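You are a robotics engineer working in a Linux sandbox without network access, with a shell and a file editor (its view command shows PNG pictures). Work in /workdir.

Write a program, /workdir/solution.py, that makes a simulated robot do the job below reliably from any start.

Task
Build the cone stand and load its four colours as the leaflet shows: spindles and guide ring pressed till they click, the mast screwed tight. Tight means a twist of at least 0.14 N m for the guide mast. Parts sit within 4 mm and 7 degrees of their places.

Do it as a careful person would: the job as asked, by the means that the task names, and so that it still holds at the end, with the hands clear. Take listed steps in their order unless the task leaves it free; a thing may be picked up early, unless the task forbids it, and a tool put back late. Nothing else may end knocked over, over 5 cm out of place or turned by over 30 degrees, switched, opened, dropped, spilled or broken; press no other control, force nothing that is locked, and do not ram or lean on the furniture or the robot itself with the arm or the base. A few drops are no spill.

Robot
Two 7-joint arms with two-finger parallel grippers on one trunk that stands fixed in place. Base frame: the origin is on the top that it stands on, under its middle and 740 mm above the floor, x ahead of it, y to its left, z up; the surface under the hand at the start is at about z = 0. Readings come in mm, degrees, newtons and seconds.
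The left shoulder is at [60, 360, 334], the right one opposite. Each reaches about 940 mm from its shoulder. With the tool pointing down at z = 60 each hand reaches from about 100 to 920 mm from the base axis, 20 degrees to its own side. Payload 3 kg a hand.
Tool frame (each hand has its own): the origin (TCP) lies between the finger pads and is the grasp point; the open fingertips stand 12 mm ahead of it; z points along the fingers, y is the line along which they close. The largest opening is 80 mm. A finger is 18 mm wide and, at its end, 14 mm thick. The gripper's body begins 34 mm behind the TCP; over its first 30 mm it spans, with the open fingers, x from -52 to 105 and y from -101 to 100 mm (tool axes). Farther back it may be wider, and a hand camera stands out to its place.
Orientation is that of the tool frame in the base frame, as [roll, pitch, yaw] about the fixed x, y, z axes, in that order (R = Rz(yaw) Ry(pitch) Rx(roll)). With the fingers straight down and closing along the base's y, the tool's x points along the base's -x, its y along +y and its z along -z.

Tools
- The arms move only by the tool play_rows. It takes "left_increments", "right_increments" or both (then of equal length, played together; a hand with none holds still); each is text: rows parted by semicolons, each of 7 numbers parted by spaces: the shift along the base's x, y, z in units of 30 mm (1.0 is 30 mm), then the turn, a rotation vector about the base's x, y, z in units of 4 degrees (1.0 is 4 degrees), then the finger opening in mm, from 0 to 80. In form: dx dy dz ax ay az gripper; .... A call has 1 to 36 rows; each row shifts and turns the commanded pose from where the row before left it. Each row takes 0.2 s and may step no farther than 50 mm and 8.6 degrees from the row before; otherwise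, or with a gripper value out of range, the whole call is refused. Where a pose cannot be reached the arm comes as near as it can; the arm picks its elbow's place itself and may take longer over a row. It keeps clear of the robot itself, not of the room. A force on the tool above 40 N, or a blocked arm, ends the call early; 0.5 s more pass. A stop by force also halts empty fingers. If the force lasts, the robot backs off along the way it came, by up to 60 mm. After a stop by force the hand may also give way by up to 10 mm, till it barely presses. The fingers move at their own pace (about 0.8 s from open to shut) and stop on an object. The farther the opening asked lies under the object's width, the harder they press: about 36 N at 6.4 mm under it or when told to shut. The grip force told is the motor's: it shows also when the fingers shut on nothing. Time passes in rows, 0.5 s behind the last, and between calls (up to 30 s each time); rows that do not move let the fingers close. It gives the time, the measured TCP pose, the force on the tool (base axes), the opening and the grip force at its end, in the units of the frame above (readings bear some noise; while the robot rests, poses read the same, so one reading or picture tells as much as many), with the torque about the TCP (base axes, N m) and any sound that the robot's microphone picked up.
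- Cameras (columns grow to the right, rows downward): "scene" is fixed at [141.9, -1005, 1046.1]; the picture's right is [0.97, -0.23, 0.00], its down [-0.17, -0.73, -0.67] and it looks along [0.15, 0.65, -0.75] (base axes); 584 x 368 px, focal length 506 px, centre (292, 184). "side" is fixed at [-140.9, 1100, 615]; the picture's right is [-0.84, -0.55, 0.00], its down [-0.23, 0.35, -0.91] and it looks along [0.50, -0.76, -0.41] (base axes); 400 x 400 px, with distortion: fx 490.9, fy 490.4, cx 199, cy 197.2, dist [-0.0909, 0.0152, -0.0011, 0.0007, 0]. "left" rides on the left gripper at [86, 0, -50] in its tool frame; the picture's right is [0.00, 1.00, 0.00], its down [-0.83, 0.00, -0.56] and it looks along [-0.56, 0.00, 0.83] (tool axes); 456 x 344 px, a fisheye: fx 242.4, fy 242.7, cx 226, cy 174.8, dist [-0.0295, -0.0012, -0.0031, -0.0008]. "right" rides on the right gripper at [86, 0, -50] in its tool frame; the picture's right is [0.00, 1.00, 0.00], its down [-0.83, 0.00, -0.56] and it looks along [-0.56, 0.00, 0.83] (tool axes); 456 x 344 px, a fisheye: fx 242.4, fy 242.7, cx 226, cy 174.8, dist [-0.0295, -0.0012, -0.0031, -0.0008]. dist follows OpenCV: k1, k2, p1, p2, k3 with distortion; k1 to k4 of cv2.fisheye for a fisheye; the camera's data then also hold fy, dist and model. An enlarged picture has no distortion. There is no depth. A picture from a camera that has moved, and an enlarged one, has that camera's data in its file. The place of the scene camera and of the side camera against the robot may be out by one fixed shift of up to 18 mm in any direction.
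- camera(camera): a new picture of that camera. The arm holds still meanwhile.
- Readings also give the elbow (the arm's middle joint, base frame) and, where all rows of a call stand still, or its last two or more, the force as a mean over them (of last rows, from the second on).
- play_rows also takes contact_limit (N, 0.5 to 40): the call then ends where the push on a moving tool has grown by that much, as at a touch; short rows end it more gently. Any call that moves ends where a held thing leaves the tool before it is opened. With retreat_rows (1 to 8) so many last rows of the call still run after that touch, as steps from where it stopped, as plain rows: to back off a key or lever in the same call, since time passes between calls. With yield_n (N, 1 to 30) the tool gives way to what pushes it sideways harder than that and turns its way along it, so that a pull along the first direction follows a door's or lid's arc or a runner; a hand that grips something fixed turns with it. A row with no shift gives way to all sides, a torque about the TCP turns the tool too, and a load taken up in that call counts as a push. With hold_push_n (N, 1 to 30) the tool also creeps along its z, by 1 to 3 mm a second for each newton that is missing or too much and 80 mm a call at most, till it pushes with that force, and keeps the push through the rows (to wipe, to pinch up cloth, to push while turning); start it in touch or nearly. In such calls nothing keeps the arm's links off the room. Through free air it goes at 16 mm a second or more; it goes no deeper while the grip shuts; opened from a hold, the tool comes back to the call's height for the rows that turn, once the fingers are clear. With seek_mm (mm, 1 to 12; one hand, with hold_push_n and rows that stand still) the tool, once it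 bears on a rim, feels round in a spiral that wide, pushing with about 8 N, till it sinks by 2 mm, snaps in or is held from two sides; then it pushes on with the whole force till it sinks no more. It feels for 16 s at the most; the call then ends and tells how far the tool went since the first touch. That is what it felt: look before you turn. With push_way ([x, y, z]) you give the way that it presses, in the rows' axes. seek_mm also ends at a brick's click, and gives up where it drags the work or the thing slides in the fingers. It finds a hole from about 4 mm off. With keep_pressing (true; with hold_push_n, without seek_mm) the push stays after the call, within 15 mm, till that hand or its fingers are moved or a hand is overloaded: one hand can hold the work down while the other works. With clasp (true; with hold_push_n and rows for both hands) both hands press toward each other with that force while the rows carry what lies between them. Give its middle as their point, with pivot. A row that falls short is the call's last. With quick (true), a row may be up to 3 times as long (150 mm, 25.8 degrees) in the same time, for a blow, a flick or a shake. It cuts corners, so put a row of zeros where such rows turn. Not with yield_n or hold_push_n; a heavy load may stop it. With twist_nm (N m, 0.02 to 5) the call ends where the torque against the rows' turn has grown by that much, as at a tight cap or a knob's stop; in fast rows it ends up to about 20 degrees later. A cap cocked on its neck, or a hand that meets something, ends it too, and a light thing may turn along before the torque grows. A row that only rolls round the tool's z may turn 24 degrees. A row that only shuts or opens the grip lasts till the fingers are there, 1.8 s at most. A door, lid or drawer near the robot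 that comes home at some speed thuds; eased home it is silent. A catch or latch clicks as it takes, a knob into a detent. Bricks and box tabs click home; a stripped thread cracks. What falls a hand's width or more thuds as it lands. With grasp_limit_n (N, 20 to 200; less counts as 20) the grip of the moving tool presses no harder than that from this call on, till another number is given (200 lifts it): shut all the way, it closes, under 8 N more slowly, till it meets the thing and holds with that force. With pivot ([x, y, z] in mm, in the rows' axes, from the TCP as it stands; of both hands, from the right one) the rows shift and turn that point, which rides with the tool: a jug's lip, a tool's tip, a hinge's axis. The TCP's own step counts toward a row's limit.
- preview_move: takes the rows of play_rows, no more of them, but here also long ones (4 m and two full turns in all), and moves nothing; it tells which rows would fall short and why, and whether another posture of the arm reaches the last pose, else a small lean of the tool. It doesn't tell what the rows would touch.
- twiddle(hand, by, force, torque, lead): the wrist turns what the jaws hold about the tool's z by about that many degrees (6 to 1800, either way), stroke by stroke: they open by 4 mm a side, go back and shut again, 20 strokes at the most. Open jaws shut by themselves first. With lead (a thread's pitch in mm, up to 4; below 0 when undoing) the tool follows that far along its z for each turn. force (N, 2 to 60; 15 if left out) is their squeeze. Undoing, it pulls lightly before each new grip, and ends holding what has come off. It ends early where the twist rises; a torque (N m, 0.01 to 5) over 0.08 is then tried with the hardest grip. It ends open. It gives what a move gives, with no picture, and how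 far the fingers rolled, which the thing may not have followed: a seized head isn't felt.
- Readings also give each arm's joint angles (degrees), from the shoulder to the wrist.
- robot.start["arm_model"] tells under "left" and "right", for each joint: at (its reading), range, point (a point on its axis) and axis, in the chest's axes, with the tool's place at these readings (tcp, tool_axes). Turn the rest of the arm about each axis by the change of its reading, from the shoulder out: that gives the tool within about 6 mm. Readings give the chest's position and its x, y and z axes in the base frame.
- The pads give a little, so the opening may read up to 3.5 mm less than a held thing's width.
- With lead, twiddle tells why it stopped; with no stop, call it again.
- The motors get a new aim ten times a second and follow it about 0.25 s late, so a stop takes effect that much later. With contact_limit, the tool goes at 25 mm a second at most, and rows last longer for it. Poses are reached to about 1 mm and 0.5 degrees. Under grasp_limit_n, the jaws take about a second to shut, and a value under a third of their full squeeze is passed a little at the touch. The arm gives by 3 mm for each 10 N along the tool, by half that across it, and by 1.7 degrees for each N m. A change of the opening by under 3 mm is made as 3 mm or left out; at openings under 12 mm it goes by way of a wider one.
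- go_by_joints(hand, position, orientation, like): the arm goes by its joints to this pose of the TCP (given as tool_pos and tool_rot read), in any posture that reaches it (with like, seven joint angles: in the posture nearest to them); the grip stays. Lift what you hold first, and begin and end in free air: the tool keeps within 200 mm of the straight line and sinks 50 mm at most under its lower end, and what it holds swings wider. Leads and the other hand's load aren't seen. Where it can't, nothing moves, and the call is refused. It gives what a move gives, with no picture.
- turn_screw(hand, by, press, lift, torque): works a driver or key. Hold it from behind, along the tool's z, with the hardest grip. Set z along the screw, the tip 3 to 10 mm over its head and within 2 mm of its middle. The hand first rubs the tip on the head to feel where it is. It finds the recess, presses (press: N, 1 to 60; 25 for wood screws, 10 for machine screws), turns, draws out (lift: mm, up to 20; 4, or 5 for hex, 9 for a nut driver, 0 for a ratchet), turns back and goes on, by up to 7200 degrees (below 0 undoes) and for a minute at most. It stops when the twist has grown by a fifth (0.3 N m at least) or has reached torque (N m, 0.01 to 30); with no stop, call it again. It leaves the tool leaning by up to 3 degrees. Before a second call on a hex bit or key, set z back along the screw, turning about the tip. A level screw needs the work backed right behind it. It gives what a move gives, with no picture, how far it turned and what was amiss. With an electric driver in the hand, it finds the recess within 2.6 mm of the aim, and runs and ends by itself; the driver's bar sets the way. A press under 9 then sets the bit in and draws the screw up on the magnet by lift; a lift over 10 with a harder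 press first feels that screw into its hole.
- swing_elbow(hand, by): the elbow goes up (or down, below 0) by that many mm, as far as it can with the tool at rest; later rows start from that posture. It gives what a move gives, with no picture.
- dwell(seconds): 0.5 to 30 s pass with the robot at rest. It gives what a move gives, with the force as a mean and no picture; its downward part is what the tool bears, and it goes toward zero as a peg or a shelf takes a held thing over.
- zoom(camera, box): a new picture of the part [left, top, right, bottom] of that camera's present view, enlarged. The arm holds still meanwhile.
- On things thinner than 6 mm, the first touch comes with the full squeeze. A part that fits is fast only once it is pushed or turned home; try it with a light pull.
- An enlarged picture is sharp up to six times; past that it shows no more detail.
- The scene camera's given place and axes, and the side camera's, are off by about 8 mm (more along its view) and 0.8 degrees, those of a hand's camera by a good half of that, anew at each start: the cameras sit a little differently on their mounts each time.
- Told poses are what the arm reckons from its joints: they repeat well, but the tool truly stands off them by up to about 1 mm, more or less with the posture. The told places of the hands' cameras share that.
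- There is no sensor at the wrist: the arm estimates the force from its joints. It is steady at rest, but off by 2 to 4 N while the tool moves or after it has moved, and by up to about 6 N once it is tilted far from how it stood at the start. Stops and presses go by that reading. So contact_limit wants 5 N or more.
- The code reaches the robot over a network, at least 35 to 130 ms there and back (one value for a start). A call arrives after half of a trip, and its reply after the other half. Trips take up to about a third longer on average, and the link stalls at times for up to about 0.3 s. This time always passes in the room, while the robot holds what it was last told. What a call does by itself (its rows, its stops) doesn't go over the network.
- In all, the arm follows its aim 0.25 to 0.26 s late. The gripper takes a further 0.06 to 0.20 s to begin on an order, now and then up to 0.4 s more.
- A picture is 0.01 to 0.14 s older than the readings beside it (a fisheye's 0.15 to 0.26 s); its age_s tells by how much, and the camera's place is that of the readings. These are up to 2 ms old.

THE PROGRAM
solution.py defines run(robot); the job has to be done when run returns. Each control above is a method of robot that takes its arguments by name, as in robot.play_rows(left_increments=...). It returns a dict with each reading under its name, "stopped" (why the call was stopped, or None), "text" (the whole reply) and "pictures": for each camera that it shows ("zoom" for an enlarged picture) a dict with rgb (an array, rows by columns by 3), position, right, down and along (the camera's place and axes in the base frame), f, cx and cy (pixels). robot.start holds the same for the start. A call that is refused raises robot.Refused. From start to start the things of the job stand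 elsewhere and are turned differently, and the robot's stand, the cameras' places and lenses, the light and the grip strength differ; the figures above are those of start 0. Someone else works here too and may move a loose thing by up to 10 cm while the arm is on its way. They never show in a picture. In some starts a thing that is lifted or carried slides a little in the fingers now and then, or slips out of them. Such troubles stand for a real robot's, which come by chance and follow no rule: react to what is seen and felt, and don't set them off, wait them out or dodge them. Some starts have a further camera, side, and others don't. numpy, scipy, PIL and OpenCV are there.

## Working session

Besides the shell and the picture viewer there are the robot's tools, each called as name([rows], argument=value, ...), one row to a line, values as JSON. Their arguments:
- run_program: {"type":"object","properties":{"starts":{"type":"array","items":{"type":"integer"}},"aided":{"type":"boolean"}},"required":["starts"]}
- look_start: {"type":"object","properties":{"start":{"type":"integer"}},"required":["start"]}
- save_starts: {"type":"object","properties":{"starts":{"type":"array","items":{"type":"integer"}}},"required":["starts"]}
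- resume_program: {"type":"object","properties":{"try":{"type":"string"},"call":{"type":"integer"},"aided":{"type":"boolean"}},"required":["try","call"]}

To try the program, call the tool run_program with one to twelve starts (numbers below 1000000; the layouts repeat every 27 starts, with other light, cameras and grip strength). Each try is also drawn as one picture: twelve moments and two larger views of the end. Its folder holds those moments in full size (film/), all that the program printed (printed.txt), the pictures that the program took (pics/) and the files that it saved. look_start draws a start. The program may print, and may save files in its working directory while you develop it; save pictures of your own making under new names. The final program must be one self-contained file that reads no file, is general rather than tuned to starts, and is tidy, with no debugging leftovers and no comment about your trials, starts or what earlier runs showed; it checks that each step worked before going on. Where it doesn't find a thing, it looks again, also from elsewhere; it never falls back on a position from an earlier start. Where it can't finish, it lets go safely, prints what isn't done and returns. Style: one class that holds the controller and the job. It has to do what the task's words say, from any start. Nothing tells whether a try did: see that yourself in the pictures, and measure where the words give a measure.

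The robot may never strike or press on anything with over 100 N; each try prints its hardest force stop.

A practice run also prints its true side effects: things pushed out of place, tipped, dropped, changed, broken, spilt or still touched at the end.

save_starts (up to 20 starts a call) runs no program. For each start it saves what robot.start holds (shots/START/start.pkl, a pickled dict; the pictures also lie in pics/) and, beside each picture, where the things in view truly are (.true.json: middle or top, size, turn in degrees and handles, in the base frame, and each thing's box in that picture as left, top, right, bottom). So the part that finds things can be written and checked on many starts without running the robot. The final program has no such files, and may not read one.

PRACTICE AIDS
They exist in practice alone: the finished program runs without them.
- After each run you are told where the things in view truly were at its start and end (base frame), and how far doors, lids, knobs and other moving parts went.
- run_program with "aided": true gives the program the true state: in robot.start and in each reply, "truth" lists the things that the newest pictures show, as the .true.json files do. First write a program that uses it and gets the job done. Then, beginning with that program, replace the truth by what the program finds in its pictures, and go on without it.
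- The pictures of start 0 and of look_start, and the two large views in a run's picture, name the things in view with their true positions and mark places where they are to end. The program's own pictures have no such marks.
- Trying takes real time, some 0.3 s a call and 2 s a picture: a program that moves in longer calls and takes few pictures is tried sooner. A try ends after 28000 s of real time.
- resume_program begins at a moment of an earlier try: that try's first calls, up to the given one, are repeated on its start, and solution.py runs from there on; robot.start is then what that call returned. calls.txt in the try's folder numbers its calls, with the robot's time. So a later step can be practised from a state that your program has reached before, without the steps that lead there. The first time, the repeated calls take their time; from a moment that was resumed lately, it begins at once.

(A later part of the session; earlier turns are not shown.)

```bash
cd /workdir; cat src/50_plan.py
```

```text
    # ------------------------------------------------------------------ choosing grips and placings

    def grip_pose(self, thing, grip):
        """The pose of a grip (heading, lean, height along the part, opening), with the fingertips off the ground."""
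        pose = np.array([0, 0, 0, grip.heading, grip.lean], float)
        axes, half = self.axes(pose), grip.opening / 2
        pose[:3] = thing.foot + grip.along * thing.axis - axes @ PINCH
        pose[2] += max(0, self.ground(self.fingertips(pose, half)) + 2.2 - self.fingertips(pose, half)[:, 2].min())
        return pose

    def fingertips(self, pose, half):
        corners = [[x, side * y, 12] for x in (-9, 9) for side in (-1, 1) for y in (0, half, half + 14)]
        return pose[:3] + corners @ self.axes(pose).T

    def hover_pose(self, thing, pose):
        """The pose over a grip from which the part is looked at."""
        spheres = self.placed(thing.kind, thing.foot, thing.axis)
        return self.raised(pose, max((spheres[:, 2] + spheres[:, 3]).max() + 38, 120, pose[2] + 50) - pose[2])

    def holding(self, thing, along, place, axes):
        """How a part lies in the tool frame once the fingers have centred it."""
        axis = self.unit(thing.axis @ axes * [1, 0, 1])
        foot = (thing.foot + along * thing.axis - place) @ axes * [1, 0, 1] - along * axis
        return SimpleNamespace(thing=thing, foot=foot, axis=axis, spoke=thing.spoke @ axes)

    @staticmethod
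    def carried(held, place, axes):
        """The foot and axis of a held part in the base frame."""
        return place + axes @ held.foot, axes @ held.axis

    @staticmethod
    def lean_for(held, place):
        """The hand's lean at which a held part has the tilt that a place asks for."""
        slant = np.degrees(np.arctan2(held.axis[0], -held.axis[2]))
        return slant - np.sign(slant) * place.tilt

    def held_pose(self, held, place, heading, foot):
        """The pose that brings a held part's foot to a point; the ring's spokes go square to the plate."""
        pose = np.array([0, 0, 0, heading, self.lean_for(held, place)])
        if held.thing.kind == "ring":
            pose[3] += self.wrap(self.slabs["plate"][2] - self.bearing(self.axes(pose) @ held.spoke), 45)
        pose[:3] = foot - self.axes(pose) @ held.foot
        return pose

    def place_poses(self, held, place, heading):
        """The pose over a place and the one at which the part is let go."""
        last = self.held_pose(held, place, heading, self.at(place, place.home))
        over = self.raised(last, place.entry - place.home + 32)
        if held.thing.kind == "pad" and place is held.thing.goal:
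            last[2] = PAD_RELEASE
        return over, last

    def suits(self, held, place):
        """Whether a part can be put in a place as it lies in the fingers. The mast is turned about the tool's axis."""
        lean = abs(self.lean_for(held, place))
        if place is not held.thing.goal:
            return lean <= (45 if place.tilt else 65)
        if held.thing.kind == "mast":
            return lean <= 3 and abs(held.foot[0]) < 8 and 140 < held.foot[2] < 169
        return lean <= 45

    def free_spots(self, hand, thing, near, room):
        """Points of the table with this much room round them, in easy reach of a hand, the best first."""
        spheres, spots = np.vstack([self.slab_spheres(), self.standing([thing])]), []
        for point in itertools.product(range(240, 541, 50), range(-575, 576, 50)):
            gap = (np.linalg.norm(spheres[:, :2] - point, axis=1) - spheres[:, 3]).min()
            if gap > room and 330 < self.apart(point, self.arms[hand].foot) < 620 and self.apart(point, near) > 50:
                spots.append((max(0, room + 70 - gap) + 0.1 * self.apart(point, near), point))
        return [np.array([*point, 0.0]) for _, point in sorted(spots)]

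    def lying_places(self, hand, held, near, spheres):
        """Places to lay a part, each with a heading, from which it can be taken at the slant that stands it up."""
        part = PARTS[held.thing.kind]
        (height, tilt), half = part["lying"], part["outline"][-1][1] / 2
        for spot in self.free_spots(hand, held.thing, near, half + 20):
            for heading in range(0, 360, 60):
                outward = -self.yawed(heading)[:, 0]
                again = np.array([*(spot + (part["grips"][0] - half) * outward)[:2], height + 12, heading, 42.0])
                if self.cost(hand, held.thing, self.raised(again, 100), again, spheres, part["opening"])[0] < 15:
                    place = self.new_place("table", (spot - half * outward)[:2], height + 60, height, tilt)
                    yield place, [heading + 180 * (held.axis[0] > 0)]

    def destinations(self, hand, held, near, spheres):
        """Groups of places, each with the hand's headings: the part's seat, places to stand it, places to lay it."""
        thing = held.thing
        yield [(thing.goal, self.slabs["plate"][2] + np.arange(0, 360, 45 if thing.kind == "ring" else 15))]
        if thing.kind in PIN_IN_BLOCK:
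            yield [(self.slot(thing.kind, hole), self.slabs["block"][2] + np.arange(0, 360, 30))
                   for hole in self.empty_holes("block")]
        else:
            yield [(self.new_place("table", spot[:2], 45, 0), np.arange(0, 360, 30))
                   for spot in self.free_spots(hand, thing, near, 105 if thing.kind == "ring" else 65)[:4]]
        if PARTS[thing.kind]["lying"]:
            yield itertools.islice(self.lying_places(hand, held, near, spheres), 8)

    def cost(self, hand, thing, over, last, spheres, opening):
        """What speaks against going straight down from one pose to another, and the joint angles at the first."""
        poses = self.between(hand, over, last, (1, 0.75, 0.4, 0), False)
        gap, angles = self.sweep(hand, poses[:1], None, spheres, opening)
        if gap > 1:
            more, angles = self.sweep(hand, poses[1:], angles, spheres, opening)
            gap = min(gap, more)
        if gap <= 1:
            return np.inf, None
        column = self.arms[self.other(hand)].foot
        crowding = max(0, 280 - self.apart(last, column)) * (1.0 if abs(last[1]) > abs(column[1]) else 0.4)
        repeats = sum(12 + 25 * (abs(self.wrap(last[3] - old[3])) < 25) for used, old in thing.tried
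                      if used == hand and self.apart(last, old) < 40)
        return (2 * max(0, 15 - gap) + np.maximum(15 - self.joint_room(hand, angles), 0).sum()
                + max(0, 55 - angles[3]) / 2 + abs(angles[6]) / 40 + max(0, abs(last[4]) - 45) + crowding + repeats), angles

    def placings(self, hand, held, near, spheres):
        """The ways (cost, place, heading, pose over the place) to put a held part down, the best first."""
        for rank, group in enumerate(self.destinations(hand, held, near, spheres)):
            ways = []
            for place, headings in group:
                for heading in headings if self.suits(held, place) else ():
                    over, last = self.place_poses(held, place, heading)
                    cost = self.cost(hand, held.thing, over, last, spheres, PARTS[held.thing.kind]["opening"])[0]
                    if cost < np.inf:
                        ways.append((DETOUR * rank + cost, place, heading, over))
            yield from sorted(ways, key=lambda way: way[0])[:6]

    def ways_to_grip(self, thing):
        """The headings, heights along a part and openings that may do for it, each with what speaks against it."""
        part, tilt = PARTS[thing.kind], self.tilt(thing.axis)
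        first = self.bearing(thing.axis) if tilt else 0 if thing.place is None else self.slabs[thing.place.slab][2]
        for turn in range(0, 360, 15):
            skew = np.sin(np.radians(tilt)) * abs(self.wrap(turn, 180))
            for rank, along in enumerate(part["grips"] if tilt else part["grips"][:1]) if skew < 46 else ():
                yield first + turn, along, part["opening"] + 10 * (skew > 31), skew + 10 * rank
                if skew < 16 and thing.place is None:
                    yield first + turn, along, 2 * self.radius(thing.kind, along) + 9, skew + 10 * rank + 15

    def grips(self, hand, thing, lean, spheres):
        """The grips with which a hand at this lean can close on a part, the best first."""
        own, found = self.placed(thing.kind, thing.foot, thing.axis), []
        near = spheres[np.linalg.norm(spheres[:, :3] - thing.foot, axis=1) < 330]
        for heading, along, opening, dislike in self.ways_to_grip(thing):
            grip = SimpleNamespace(hand=hand, heading=heading, lean=lean, along=along, opening=min(opening, 80))
            pose = self.grip_pose(thing, grip)
            if ((thing.foot + along * thing.axis)[2] < self.fingertips(pose, 0)[:, 2].min() + 2
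                    or any(self.hand_gap(self.raised(pose, up), own, grip.opening) < 1 for up in (0, 15, 35))
                    or self.hand_gap(pose, near, grip.opening) < 1):
                continue
            grip.over, grip.held = self.hover_pose(thing, pose), self.holding(thing, along, pose[:3], self.axes(pose))
            if lean > 40 and self.solve(hand, grip.over) is None:
                grip.over, dislike = self.raised(pose, 50), dislike + 10
            cost, grip.angles = self.cost(hand, thing, grip.over, pose, spheres, grip.opening)
            grip.cost = cost + dislike
            found.append(grip)
        return sorted((grip for grip in found if grip.cost < np.inf), key=lambda grip: grip.cost)

    def choose_grip(self, thing):
        """The grip with which a part can best be taken up and brought to its seat, or else nearer to that."""
        upright, least, best, placings = self.tilt(thing.axis) == 0, np.inf, None, {}
        scenes = {hand: self.surroundings(hand, [thing], self.parked_angles(self.other(hand), thing.foot)) for hand in HANDS}
        starts = [((0.4 * abs(lean) + 0.01 * lean ** 2 if upright else 0.1 * (42 - lean)) + 4 * (lean < 0)
                   + 6 * (self.arms[hand].facing is not None), hand, lean)
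                  for hand in HANDS for lean in (0, 12, 22, 32, 42, -12, -22)]
        for prior, hand, lean in sorted(starts):
            for grip in self.grips(hand, thing, lean, scenes[hand])[:4 if upright else 10] if prior < least else ():
                key = (hand, grip.along, round(self.lean_for(grip.held, thing.goal) / 5))
                if prior + grip.cost < least and key not in placings:
                    placings[key] = list(itertools.islice(self.placings(hand, grip.held, thing.foot, scenes[hand]), 2))
                for cost, _, _, target in placings.get(key, ()):
                    if prior + grip.cost + cost < least and all(
                            self.route(hand, grip.over, grip.angles, goal, scenes[hand], load)[0] is not None
                            for goal, load in ((self.home(hand), None), (target, self.load(grip.held)))):
                        least, best = prior + grip.cost + cost, grip
        if best is None:
            raise self.Trouble("no hand can get at the %s" % thing.name)
        return best

    def choose_placing(self, hand, to_seat=True):
        """The place, the heading and the pose over it for the part that a hand holds."""
        held, pose, spheres = self.arms[hand].held, self.pose(hand), self.surroundings(hand)
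        for _, place, heading, over in self.placings(hand, held, pose, spheres):
            if ((to_seat or place is not held.thing.goal)
                    and self.route(hand, pose, self.joints(hand), over, spheres, self.load(held))[0] is not None):
                return place, heading, over
        raise self.Trouble("there is nowhere to put the %s" % held.thing.name)
```

```bash
cd /workdir; cat src/60_job.py; cat dev/hooks.py dev/drop.py dev/mk.sh dev/lg.sh
```

```text
    # ------------------------------------------------------------------ taking parts up

    def holder(self, thing):
        return next((hand for hand in HANDS if self.arms[hand].held and self.arms[hand].held.thing is thing), None)

    def held_foot(self, hand):
        return self.carried(self.arms[hand].held, *self.measured(hand))[0]

    def fit_spokes(self, view, ring):
        """The way of one of the ring's spokes, from its eight eyes, and how well they fit."""
        frame = self.frame_along(ring.axis)
        eyes = np.vstack([self.circle(self.yawed(angle) @ [EYE_CIRCLE, 0, EYE_TOP], radius, 12)
                          for angle in range(0, 360, 45) for radius in (2, 5)])
        edges = np.c_[ring.foot + eyes[:, :3] @ frame.T, eyes[:, 3:] @ frame.T]
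        _, turned, score = self.match([(view, edges[self.in_sight(view, edges[:, :3])])], ring.foot,
                                      [*self.level_freedoms(1.5), [0, 0, 0, *(24 * ring.axis)]])
        return turned @ frame[:, 0], score

    def look_closely(self, hand, thing):
        """Measures a part that the hand hovers over."""
        part = PARTS[thing.kind]
        middle = self.middle(thing.kind, thing.foot, thing.axis)
        view = self.look(hand, middle, part["frame"])
        foot, axis, score = self.recognise([view], thing, thing.foot, thing.axis,
                                           self.level_freedoms(12, 8 * (self.tilt(thing.axis) > 30)))
        if score < 0.9 * part["sure"]:
            self.forget(thing, middle)
            raise self.Trouble("the %s is not where it was" % thing.name)
        thing.foot, thing.axis = foot, axis
        if thing.kind == "ring":
            thing.spoke, score = self.fit_spokes(view, thing)
            if score < 0.4:
                raise self.Trouble("the ring's spokes are not clear")

    def approach(self, thing):
        """Brings a hand over a part, following it if it has been moved. Returns the grip and its pose."""
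        for _ in range(4):
            grip, expected = self.choose_grip(thing), thing.foot
            hand, opening = grip.hand, grip.opening
            thing.tried.append((hand, grip.over))
            self.park(self.other(hand), thing.foot)
            self.arms[hand].opening = opening
            self.travel(hand, grip.over)
            self.refresh(self.look(hand))
            if self.apart(thing.foot, expected) < 14:
                self.look_closely(hand, thing)
                pose = self.grip_pose(thing, grip)
                way_down = [self.raised(pose, share * (grip.over[2] - pose[2])) for share in (1, 0.5, 0.2, 0)]
                if self.sweep(hand, way_down, self.joints(hand), self.surroundings(hand, [thing]), opening)[0] > 0:
                    return grip, pose
        raise self.Trouble("no hand got over the %s" % thing.name)

    def descend(self, hand, pose, contact_limit):
        """Gets right over a pose and goes down to it, or till the hand touches."""
        self.leg(hand, self.raised(pose, max(self.pose(hand)[2] - pose[2] - 5, 10)))
        self.glide(hand, pose, contact_limit=contact_limit)

    def grasp(self, thing):
        """Closes a hand on a part where it is. Returns the hand."""
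        grip, pose = self.approach(thing)
        hand, part = grip.hand, PARTS[thing.kind]
        self.descend(hand, pose, 12)
        if not self.arrived(hand, pose):
            raise self.Trouble("the %s hand met something on its way down to the %s" % (hand, thing.name))
        self.set_opening(hand, part["squeeze"])
        self.call("dwell", seconds=0.7)
        if abs(self.state[hand + "_width"] + 1 - 2 * self.radius(thing.kind, grip.along)) > 6:
            self.set_opening(hand, grip.opening)
            raise self.Trouble("the fingers missed the %s" % thing.name)
        self.arms[hand].held = self.holding(thing, grip.along, *self.measured(hand))
        self.forget(thing, pose[:3])
        return hand

    def lose(self, hand):
        """Notes that the part has left the hand."""
        arm = self.arms[hand]
        thing, arm.held = arm.held.thing, None
        self.forget(thing, self.measured(hand)[0])
        raise self.Trouble("the %s slipped out of the %s hand" % (thing.name, hand))

    def check_grip(self, hand):
        """Makes sure that the fingers still have their part: by their opening or, for the soft pad, by sight."""
        held = self.arms[hand].held
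        if held is not None and held.thing.kind == "pad":
            self.check_hold(hand)
        elif held is not None and self.call("dwell", seconds=1.0)[hand + "_width"] < 4:
            self.lose(hand)

    def check_hold(self, hand):
        """Looks at how the part lies in the fingers now."""
        held = self.arms[hand].held
        thing, (foot, axis) = held.thing, self.carried(held, *self.measured(hand))
        view = self.look(hand, self.middle(thing.kind, foot, axis), PARTS[thing.kind]["frame"] + 12)
        if view.opening < 4:
            self.lose(hand)
        place, axes = view.tool
        closing, pinch = axes[:, 1], place + axes @ PINCH
        aside = [*(2 * closing), 0, 0, 0]
        foot, axis, _ = self.fit_part([view], thing, foot, axis, [aside, [0, 0, 30, 0, 0, 0]], reluctance=0.06)
        slides = [[*(8 * axis), 0, 0, 0], [*(5 * np.cross(closing, axis)), 0, 0, 0], [0, 0, 0, *(16 * closing)], aside]
        foot, axis, score = self.fit_part([view], thing, foot, axis, slides, pinch, reluctance=0.06)
        if thing.kind == "pad" and self.state[hand + "_grasp_force"] < PAD_GRIP:
            if score < 0.45 or (pinch - self.middle("pad", foot, axis))[2] > 14:
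                self.lose(hand)
        if score < 0.4:
            self.check_grip(hand) if thing.kind != "pad" else None
            raise self.Trouble("it is not clear how the %s lies in the fingers" % thing.name)
        held.foot, held.axis = (foot - place) @ axes, axis @ axes

    # ------------------------------------------------------------------ putting parts down

    def present(self, hand, to_seat=True):
        """Brings the held part over a place and measures both. Returns the place and the heading."""
        held = self.arms[hand].held
        for _ in range(4):
            place, heading, over = self.choose_placing(hand, to_seat)
            held.thing.tried.append((hand, over))
            self.travel(hand, over)
            self.refresh(self.look(hand))
            self.check_hold(hand)
            now = self.place_poses(held, place, heading)[0]
            if self.suits(held, place) and self.apart(now, over) < 10 and abs(now[4] - over[4]) < 6:
                return place, heading
        raise self.Trouble("the %s could not be brought over its place" % held.thing.name)

    def sight_pin(self, hand, place):
        """Measures a held pin's tip and its hole in one picture. Returns the hole's middle."""
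        held, hole = self.arms[hand].held, self.at(place, place.entry)
        foot, axis = self.carried(held, *self.measured(hand))
        view = self.look(hand, (foot + hole) / 2 + 8 * UP, 26)
        hole, score = self.fit_hole(view, hole, 4)
        tip, _, fit = self.fit_part([view], held.thing, foot, axis, self.level_freedoms(3), least_shown=0.15)
        if min(score, fit) < GOOD_FIT:
            raise self.Trouble("the %s's tip or its hole is not clear" % held.thing.name)
        held.foot = (tip - view.tool[0]) @ view.tool[1]
        return hole

    def nudge(self, hand, shift, count=1, **options):
        return self.rows(hand, [(np.asarray(shift, float) / count, np.zeros(3))] * count, **options)

    def lower(self, hand, place, heading, foot):
        """Lowers the held part straight down till its foot is at a point or it touches. Returns what is left."""
        self.descend(hand, self.held_pose(self.arms[hand].held, place, heading, foot), 10)
        return self.held_foot(hand)[2] - foot[2]

    def enter_hole(self, hand, place, heading):
        """Sets a pin's tip into its hole, dabbing round the point where that is seen if need be."""
        hole, name = self.sight_pin(hand, place), self.arms[hand].held.thing.name
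        if self.lower(hand, place, heading, hole + 3 * UP) > 2:
            raise self.Trouble("the %s touched down early" % name)
        for offset in [np.zeros(3), *self.circle(np.zeros(3), 1.5, 6)[:, :3], *self.circle(np.zeros(3), 3.0, 10)[:, :3]]:
            for _ in range(2):
                miss = (hole + offset - self.held_foot(hand)) * [1, 1, 0]
                if np.linalg.norm(miss) > 0.6:
                    self.nudge(hand, miss)
            self.nudge(hand, (hole - self.held_foot(hand) - 4.5 * UP) * UP, 7, contact_limit=6)
            if self.held_foot(hand)[2] < hole[2] - 2.5:
                return
            self.nudge(hand, 3 * UP)
        raise self.Trouble("the %s did not find its hole" % name)

    def set_down(self, hand, place, heading):
        """Sets the held part into its hole, over its pin or onto the table."""
        held = self.arms[hand].held
        if place.slab == "table":
            self.lower(hand, place, heading, self.at(place, place.home - 1))
        elif held.thing.kind in PIN_IN_BLOCK:
            self.enter_hole(hand, place, heading)
            if place.slab == "block":
                self.nudge(hand, (place.home + 1 - self.held_foot(hand)[2]) * UP, 6, contact_limit=6)
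        elif held.thing.kind == "ring":
            self.lower(hand, place, heading, self.at(place, place.entry - 4))
        else:
            last = self.place_poses(held, place, heading)[1]
            if self.lower(hand, place, heading, self.carried(held, last[:3], self.axes(last))[0] - UP) > 13:
                raise self.Trouble("the %s did not go down its spindle" % held.thing.name)

    def press_home(self, hand):
        """Pushes the held part down till it clicks."""
        thing = self.arms[hand].held.thing
        seeking = dict(seek_mm=4) if thing.kind == "ring" else {}
        for force in (22, 30, 30):
            text = self.rest(hand, 8, hold_push_n=force, push_way=[0, 0, -1], **seeking)["text"]
            thing.fast = any(sound in text.partition("heard")[2] for sound in ("snap", "click"))
            if thing.fast:
                return
        if self.held_foot(hand)[2] > thing.goal.entry - 2.5:
            raise self.Trouble("the %s did not go onto its seat" % thing.name)

    def tighten(self, hand):
        """Screws the held mast in till the twist tells that it is tight; the fingers end open."""
        arm, mast = self.arms[hand], self.arms[hand].held.thing
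        knob = mast.goal.home + PARTS["mast"]["grips"][0] + PINCH[2] + 2
        self.nudge(hand, -3 * UP, 3, contact_limit=6)
        for turn in (360, 1800, 1800, 1800):
            reply = self.call("twiddle", hand=hand, by=turn, force=15, lead=MAST_PITCH, torque=MAST_TWIST)
            arm.aim, arm.opening = self.measured(hand), reply[hand + "_width"]
            mast.fast = "rose to the torque" in reply["text"]
            if mast.fast:
                return
            if abs(knob - arm.aim[0][2]) > 3:
                self.nudge(hand, (knob - arm.aim[0][2]) * UP, 4, contact_limit=8)

    def let_go(self, hand, place):
        """Opens the fingers round a part that is in its place and lifts the hand off it."""
        arm = self.arms[hand]
        thing, (foot, axis) = arm.held.thing, self.carried(arm.held, *self.measured(hand))
        arm.held = None
        if place.slab == "table":
            thing.foot, thing.axis = np.array([*foot[:2], place.home]), axis if place.tilt else UP
        else:
            self.put(thing, place)
        self.set_opening(hand, PARTS[thing.kind]["opening"])
        pose = self.pose(hand)
        self.leg(hand, self.raised(pose, max(self.hover_pose(thing, pose)[2], 135) - pose[2]), speed=15.0)

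    def check_seat(self, hand, thing):
        """Looks whether a part is on its seat and home."""
        seat = thing.goal
        view = self.look(hand, self.middle(thing.kind, thing.foot, UP), PARTS[thing.kind]["frame"] + 8)
        foot, _, score = self.fit_part([view], thing, self.at(seat, seat.home + 3), UP, self.level_freedoms(3, lift=12),
                                       reluctance=0.04)
        if score < 0.4:
            self.forget(thing, foot)
            raise self.Trouble("the %s is not on its seat" % thing.name)
        home = foot[2] < seat.home + 3
        thing.done = {"mast": home and thing.fast, "pad": True, "cone": home}.get(thing.kind, home or thing.fast)
        if not thing.done:
            thing.foot[2] = max(foot[2], seat.home)
            raise self.Trouble("the %s is not home" % thing.name)

    # ------------------------------------------------------------------ the job

    def advance(self, thing):
        """Takes a part from wherever it is onto its seat, or else to a place from which that can be done."""
        hand, place = self.holder(thing), None
        if hand is None:
            if thing.foot is None:
                self.search(thing)
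                if thing.place is thing.goal and thing.kind in ("pad", "cone"):
                    return self.check_seat(next(hand for hand in HANDS if self.arms[hand].facing is None), thing)
            start, hand = thing.place, self.grasp(thing)
            if start is thing.goal and thing.kind != "cone":
                place = start
            else:
                rise = 45 + (0 if start is None else start.entry - start.home)
                self.leg(hand, self.raised(self.pose(hand), rise), speed=14.0)
        if place is None:
            self.check_hold(hand)
            place, heading = self.present(hand)
            self.set_down(hand, place, heading)
        if place is thing.goal and thing.kind == "mast":
            self.tighten(hand)
        elif place is thing.goal and thing.kind in ("spindle", "ring"):
            self.press_home(hand)
        self.let_go(hand, place)
        if place is thing.goal:
            self.check_seat(hand, thing)

    def back_off(self):
        """Lifts the working hand, with whatever it holds, clear of the work."""
        for hand in HANDS:
            arm, pose = self.arms[hand], self.pose(hand)
            low = pose[2] if arm.held is None else min(pose[2], self.held_foot(hand)[2])
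            if arm.facing is None and low < 200:
                with contextlib.suppress(self.Trouble):
                    self.glide(hand, self.raised(pose, max(CARRY_FLOOR - low, 0) + 20), contact_limit=20)

    def persist(self, step, *arguments, until=lambda: True):
        """Does a step till it has worked, backing off each time that it fails."""
        for _ in range(MAX_ATTEMPTS):
            try:
                step(*arguments)
                if until():
                    return
            except self.Trouble as trouble:
                print("Trying again:", trouble)
                self.back_off()
        raise self.Stuck("too many attempts at one step")

    def assign_seats(self):
        """Gives each part its seat on the plate, the cones as the leaflet shows."""
        for kind, part in PARTS.items():
            things = [thing for thing in self.things if thing.kind == kind]
            if kind == "cone":
                things.sort(key=lambda cone: self.colour_plan.index(cone.tint))
            for thing, point in zip(things, CORNERS if len(things) > 1 else [(0.0, 0.0)]):
                thing.goal = self.new_place("plate", point, part["entry"], part["home"])

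    def build(self):
        self.persist(self.survey)
        self.assign_seats()
        for hand in reversed(HANDS):
            self.persist(self.calibrate, hand)
        for thing in self.things:
            if thing.foot is None:
                self.persist(self.search, thing)
        order = sorted(self.things, key=lambda thing: (list(PARTS).index(thing.kind), -thing.goal.point[0], -thing.goal.point[1]))
        for thing in order:
            self.persist(self.advance, thing, until=lambda: thing.done)

    def clear_hand(self, hand):
        """Puts down what a hand may still hold and takes it away from the work."""
        arm = self.arms[hand]
        if arm.held is not None:
            with contextlib.suppress(self.Trouble):
                place, heading = self.present(hand, to_seat=False)
                self.set_down(hand, place, heading)
                self.let_go(hand, place)
        if arm.held is not None:
            pose = self.pose(hand)
            self.glide(hand, self.raised(pose, 14 - pose[2]), contact_limit=8)
            arm.held = None
            self.set_opening(hand, 80)
        if arm.facing is None:
            self.withdraw(hand)

    def run(self):
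        try:
            self.build()
        except self.Stuck as reason:
            print("Stopping:", reason)
        for hand in HANDS:
            with contextlib.suppress(self.Trouble):
                self.clear_hand(hand)
        undone = [thing.name for thing in self.things if not thing.done]
        print("Not done: " + ", ".join(undone) if undone else "The cone stand is built and loaded.")


def run(robot):
    ConeStand(robot).run()


# ======== development hooks ========
import pickle as _pk, traceback as _tb, time as _time, copy as _copy
np.set_printoptions(precision=1, suppress=True, linewidth=200)
_LOG = []; _VIEWS = []; _N = [0]; _FITS = []
def _log(*a):
    _LOG.append('%3d ' % _N[0] + ' '.join(str(x) for x in a))
_call = ConeStand.call
def _call2(self, name, **k):
    _N[0] += 1
    r = _call(self, name, **k)
    t = r['text']
    extra = [l for l in t.split('\n') if any(w in l for w in ('heard', 'stopped', 'out of reach', 'went since', 'rolled', 'fall'))]
    h = k.get('hand') or ('left' if 'left_increments' in k else 'right')
    if extra or name == 'twiddle':
        _log('  !', name, h, 't=%.0f' % r['t'], np.array(r[h + '_tool_pos']), 'F', r[h + '_contact_force'], 'T', r[h + '_wrist_torque'], 'w', r[h + '_width'], r[h + '_grasp_force'], ' | '.join(extra)[:330])
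    return r
ConeStand.call = _call2
_look = ConeStand.look
def _look2(self, hand, point=None, radius=None):
    v = _look(self, hand, point, radius)
    held = self.arms[hand].held
    _VIEWS.append(dict(n=_N[0], hand=hand, pic=v.lens, tool=v.tool, width=v.opening, truth=self.state.get('truth'), tag=_tb.extract_stack()[-2].name,
                       joints={h: self.joints(h) for h in HANDS}, facing={h: self.arms[h].facing for h in HANDS},
                       snap=_copy.deepcopy(dict(things=self.things, slabs=self.slabs, held=held,
                                               err=self.arms[hand].camera_error, white=self.arms[hand].white, exposure=self.arms[hand].exposure))))
    return v
ConeStand.look = _look2
_TN = {'mast': 'guide mast', 'spindle': 'cone spindle', 'pad': 'felt pad', 'cone': 'embroidery cone', 'ring': 'guide ring'}
def _true(self, thing, foot, axis):
    T = [t for t in (self.state.get('truth') or []) if _TN[thing.kind] in t['name']]
    if not T or foot is None: return ''
    mid = self.middle(thing.kind, foot, axis)
    t = min(T, key=lambda t: np.linalg.norm(mid - t['centre']))
    return 'true-est %s tilt %s/%.0f' % (t['centre'] - mid, t['tilt'], self.tilt(axis))
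def _wrap(name, after=None):
    f = getattr(ConeStand, name)
    def g(self, *a, **k):
        try:
            r = f(self, *a, **k)
        except (ConeStand.Trouble, ConeStand.Stuck) as e:
            if not getattr(e, 'seen', 0): e.seen = 1; _log('TROUBLE', name, e, '' if not _FITS else 'fit %.2f' % _FITS[-1][2])
            raise
        if after: after(self, r, *a, **k)
        return r
    setattr(ConeStand, name, g)
_wrap('fit_part', lambda s, r, *a, **k: _FITS.append(r))
_wrap('survey', lambda s, r: _log('survey', s.slabs['plate'], s.slabs['block'], s.slabs['sheet'], s.colour_plan, [t.name for t in s.things if t.foot is None]))
_wrap('calibrate', lambda s, r, h: _log('cal', h, s.arms[h].camera_error, s.slabs['plate']))
_wrap('choose_grip', lambda s, r, t: _log('GRIP', t.name, t.foot, '' if t.axis[2] == 1 else np.round(t.axis, 2).tolist(), r.hand, '%.0f %.0f %.0f c%.0f' % (r.heading, r.lean, r.along, r.cost), 't=%.0f' % s.state['t']))
_wrap('choose_placing', lambda s, r, *a, **k: _log('  to', r[0].slab, np.array(r[0].point), r[0].tilt, r[2][3:]))
_wrap('look_closely', lambda s, r, h, t: _log('  close', t.foot, '%.2f' % _FITS[-1][2], _true(s, t, t.foot, t.axis)))
_wrap('grasp', lambda s, r, t, *a, **k: _log('  picked', s.state[r + '_width'], s.state[r + '_grasp_force']))
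_wrap('press_home', lambda s, r, h, *a, **k: _log('  pressed', s.held_foot(h)))
_wrap('set_down', lambda s, r, h, *a, **k: _log('  set down', s.held_foot(h)))
_wrap('sight_pin', lambda s, r, h, p: _log('  pin hole', r - s.at(p, p.entry), 'tip %.2f' % _FITS[-1][2], s.arms[h].held.foot))
def _gl(s, r, h, goal, *a, **k):
    d = s.pose(h) - goal; d[3] = s.wrap(d[3])
    if np.abs(d).max() > 2 and not r['stopped']: _log('  off pose', h, d, s.state[h + '_contact_force'], s.joints(h))
_wrap('glide', _gl)
_wrap('advance'); _wrap('lose'); _wrap('present'); _wrap('persist')
_wrap('search', lambda s, r, t: _log('  FOUND', t.name, t.foot, np.round(t.axis, 2).tolist(), t.place and t.place.slab, '%.2f' % _FITS[-1][2], _true(s, t, t.foot, t.axis)))
_wrap('move_slab', lambda s, r, n, p: _log('  slab', n, p) if s.colour_plan else None)
_wrap('find_standing', lambda s, r, v, ts: _log('  refound', [(t.name, t.foot) for t in r]) if r and s.things[0].goal else None)
def _nh(s, r, h):
    held = s.arms[h].held
    _log('  hold', held.thing.kind, held.foot, '%.1f' % np.degrees(np.arctan2(held.axis[0], -held.axis[2])), '%.2f' % _FITS[-1][2], _true(s, held.thing, *s.carried(held, *s.measured(h))), 'w', s.state[h + '_width'], s.state[h + '_grasp_force'])
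_wrap('check_hold', _nh)
_wrap('check_seat', lambda s, r, h, t: _log('  seat fit', _FITS[-1][0] - t.foot, '%.2f' % _FITS[-1][2], _true(s, t, t.foot, t.axis)))
def run(robot):
    c = ConeStand(robot); t0 = _time.process_time(); t1 = _time.time()
    try:
        c.run()
    except Exception:
        _log(_tb.format_exc()); print(_tb.format_exc()[-200:])
    _log('cpu', _time.process_time() - t0, 'real', _time.time() - t1, 't', c.state['t'])
    open('log.txt', 'w').write('\n'.join(_LOG) + '\n')
    _pk.dump(dict(views=_VIEWS, start={k: v for k, v in robot.start.items()}), open('data.pkl', 'wb'))


# ---- dev only: lets go of things on purpose in mid-carry, to practise the recovery
_rng = np.random.default_rng(int(_time.time() * 1000) % 100000)
_DROP = {}
_leg = ConeStand.leg
def _leg2(self, hand, goal, swing=False, speed=40.0):
    arm = self.arms[hand]
    if swing and arm.held is not None and _DROP.get(id(arm.held.thing), 0) < _PLAN.get(arm.held.thing.kind, 0) and _rng.random() < _CHANCE[arm.held.thing.kind]:
        _DROP[id(arm.held.thing)] = _DROP.get(id(arm.held.thing), 0) + 1
        mid = self.between(hand, self.pose(hand), goal, [_rng.uniform(0.05, 1)], True)[0]
        _leg(self, hand, mid, True, speed)
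        _log('DROP', arm.held.thing.name, self.held_foot(hand))
        self.set_opening(hand, 80); self.call('dwell', seconds=1.0)
        self.lose(hand)
    return _leg(self, hand, goal, swing, speed)
ConeStand.leg = _leg2
_PLAN = dict(mast=1, spindle=1, pad=1, cone=1, ring=1); _CHANCE = dict(mast=0.6, spindle=0.5, pad=0.3, cone=0.4, ring=0.6)
_persist = ConeStand.persist
def _persist2(self, step, *a, **k):
    try:
        return _persist(self, step, *a, **k)
    except ConeStand.Stuck as e:
        if step.__name__ == 'g' and a and hasattr(a[0], 'kind'):
            _log('GAVE UP', a[0].name, e); raise
        raise
ConeStand.persist = _persist2
cd /workdir; cat src/*.py dev/hooks.py > solution.py; python -m py_compile solution.py && echo built
# usage: lg.sh run from to
awk -v a=${2:-0} -v b=${3:-9999} '$1+0>=a && $1+0<=b && $1 ~ /^[0-9]+$/' /workdir/runs/$1*/log.txt | grep -v "  slab " | sed -e 's/; the commanded pose.*//' -e 's/play_rows //' -e 's/stopped in row [0-9]* ([a-z]* hand)://' -e 's/the force on the tool changed by as much as was asked/TOUCH/' -e 's/  */ /g' | cut -c1-${W:-210}
```

```bash
cd /workdir; sh dev/mk.sh; grep -c DROP solution.py
```

```text
built
0
```

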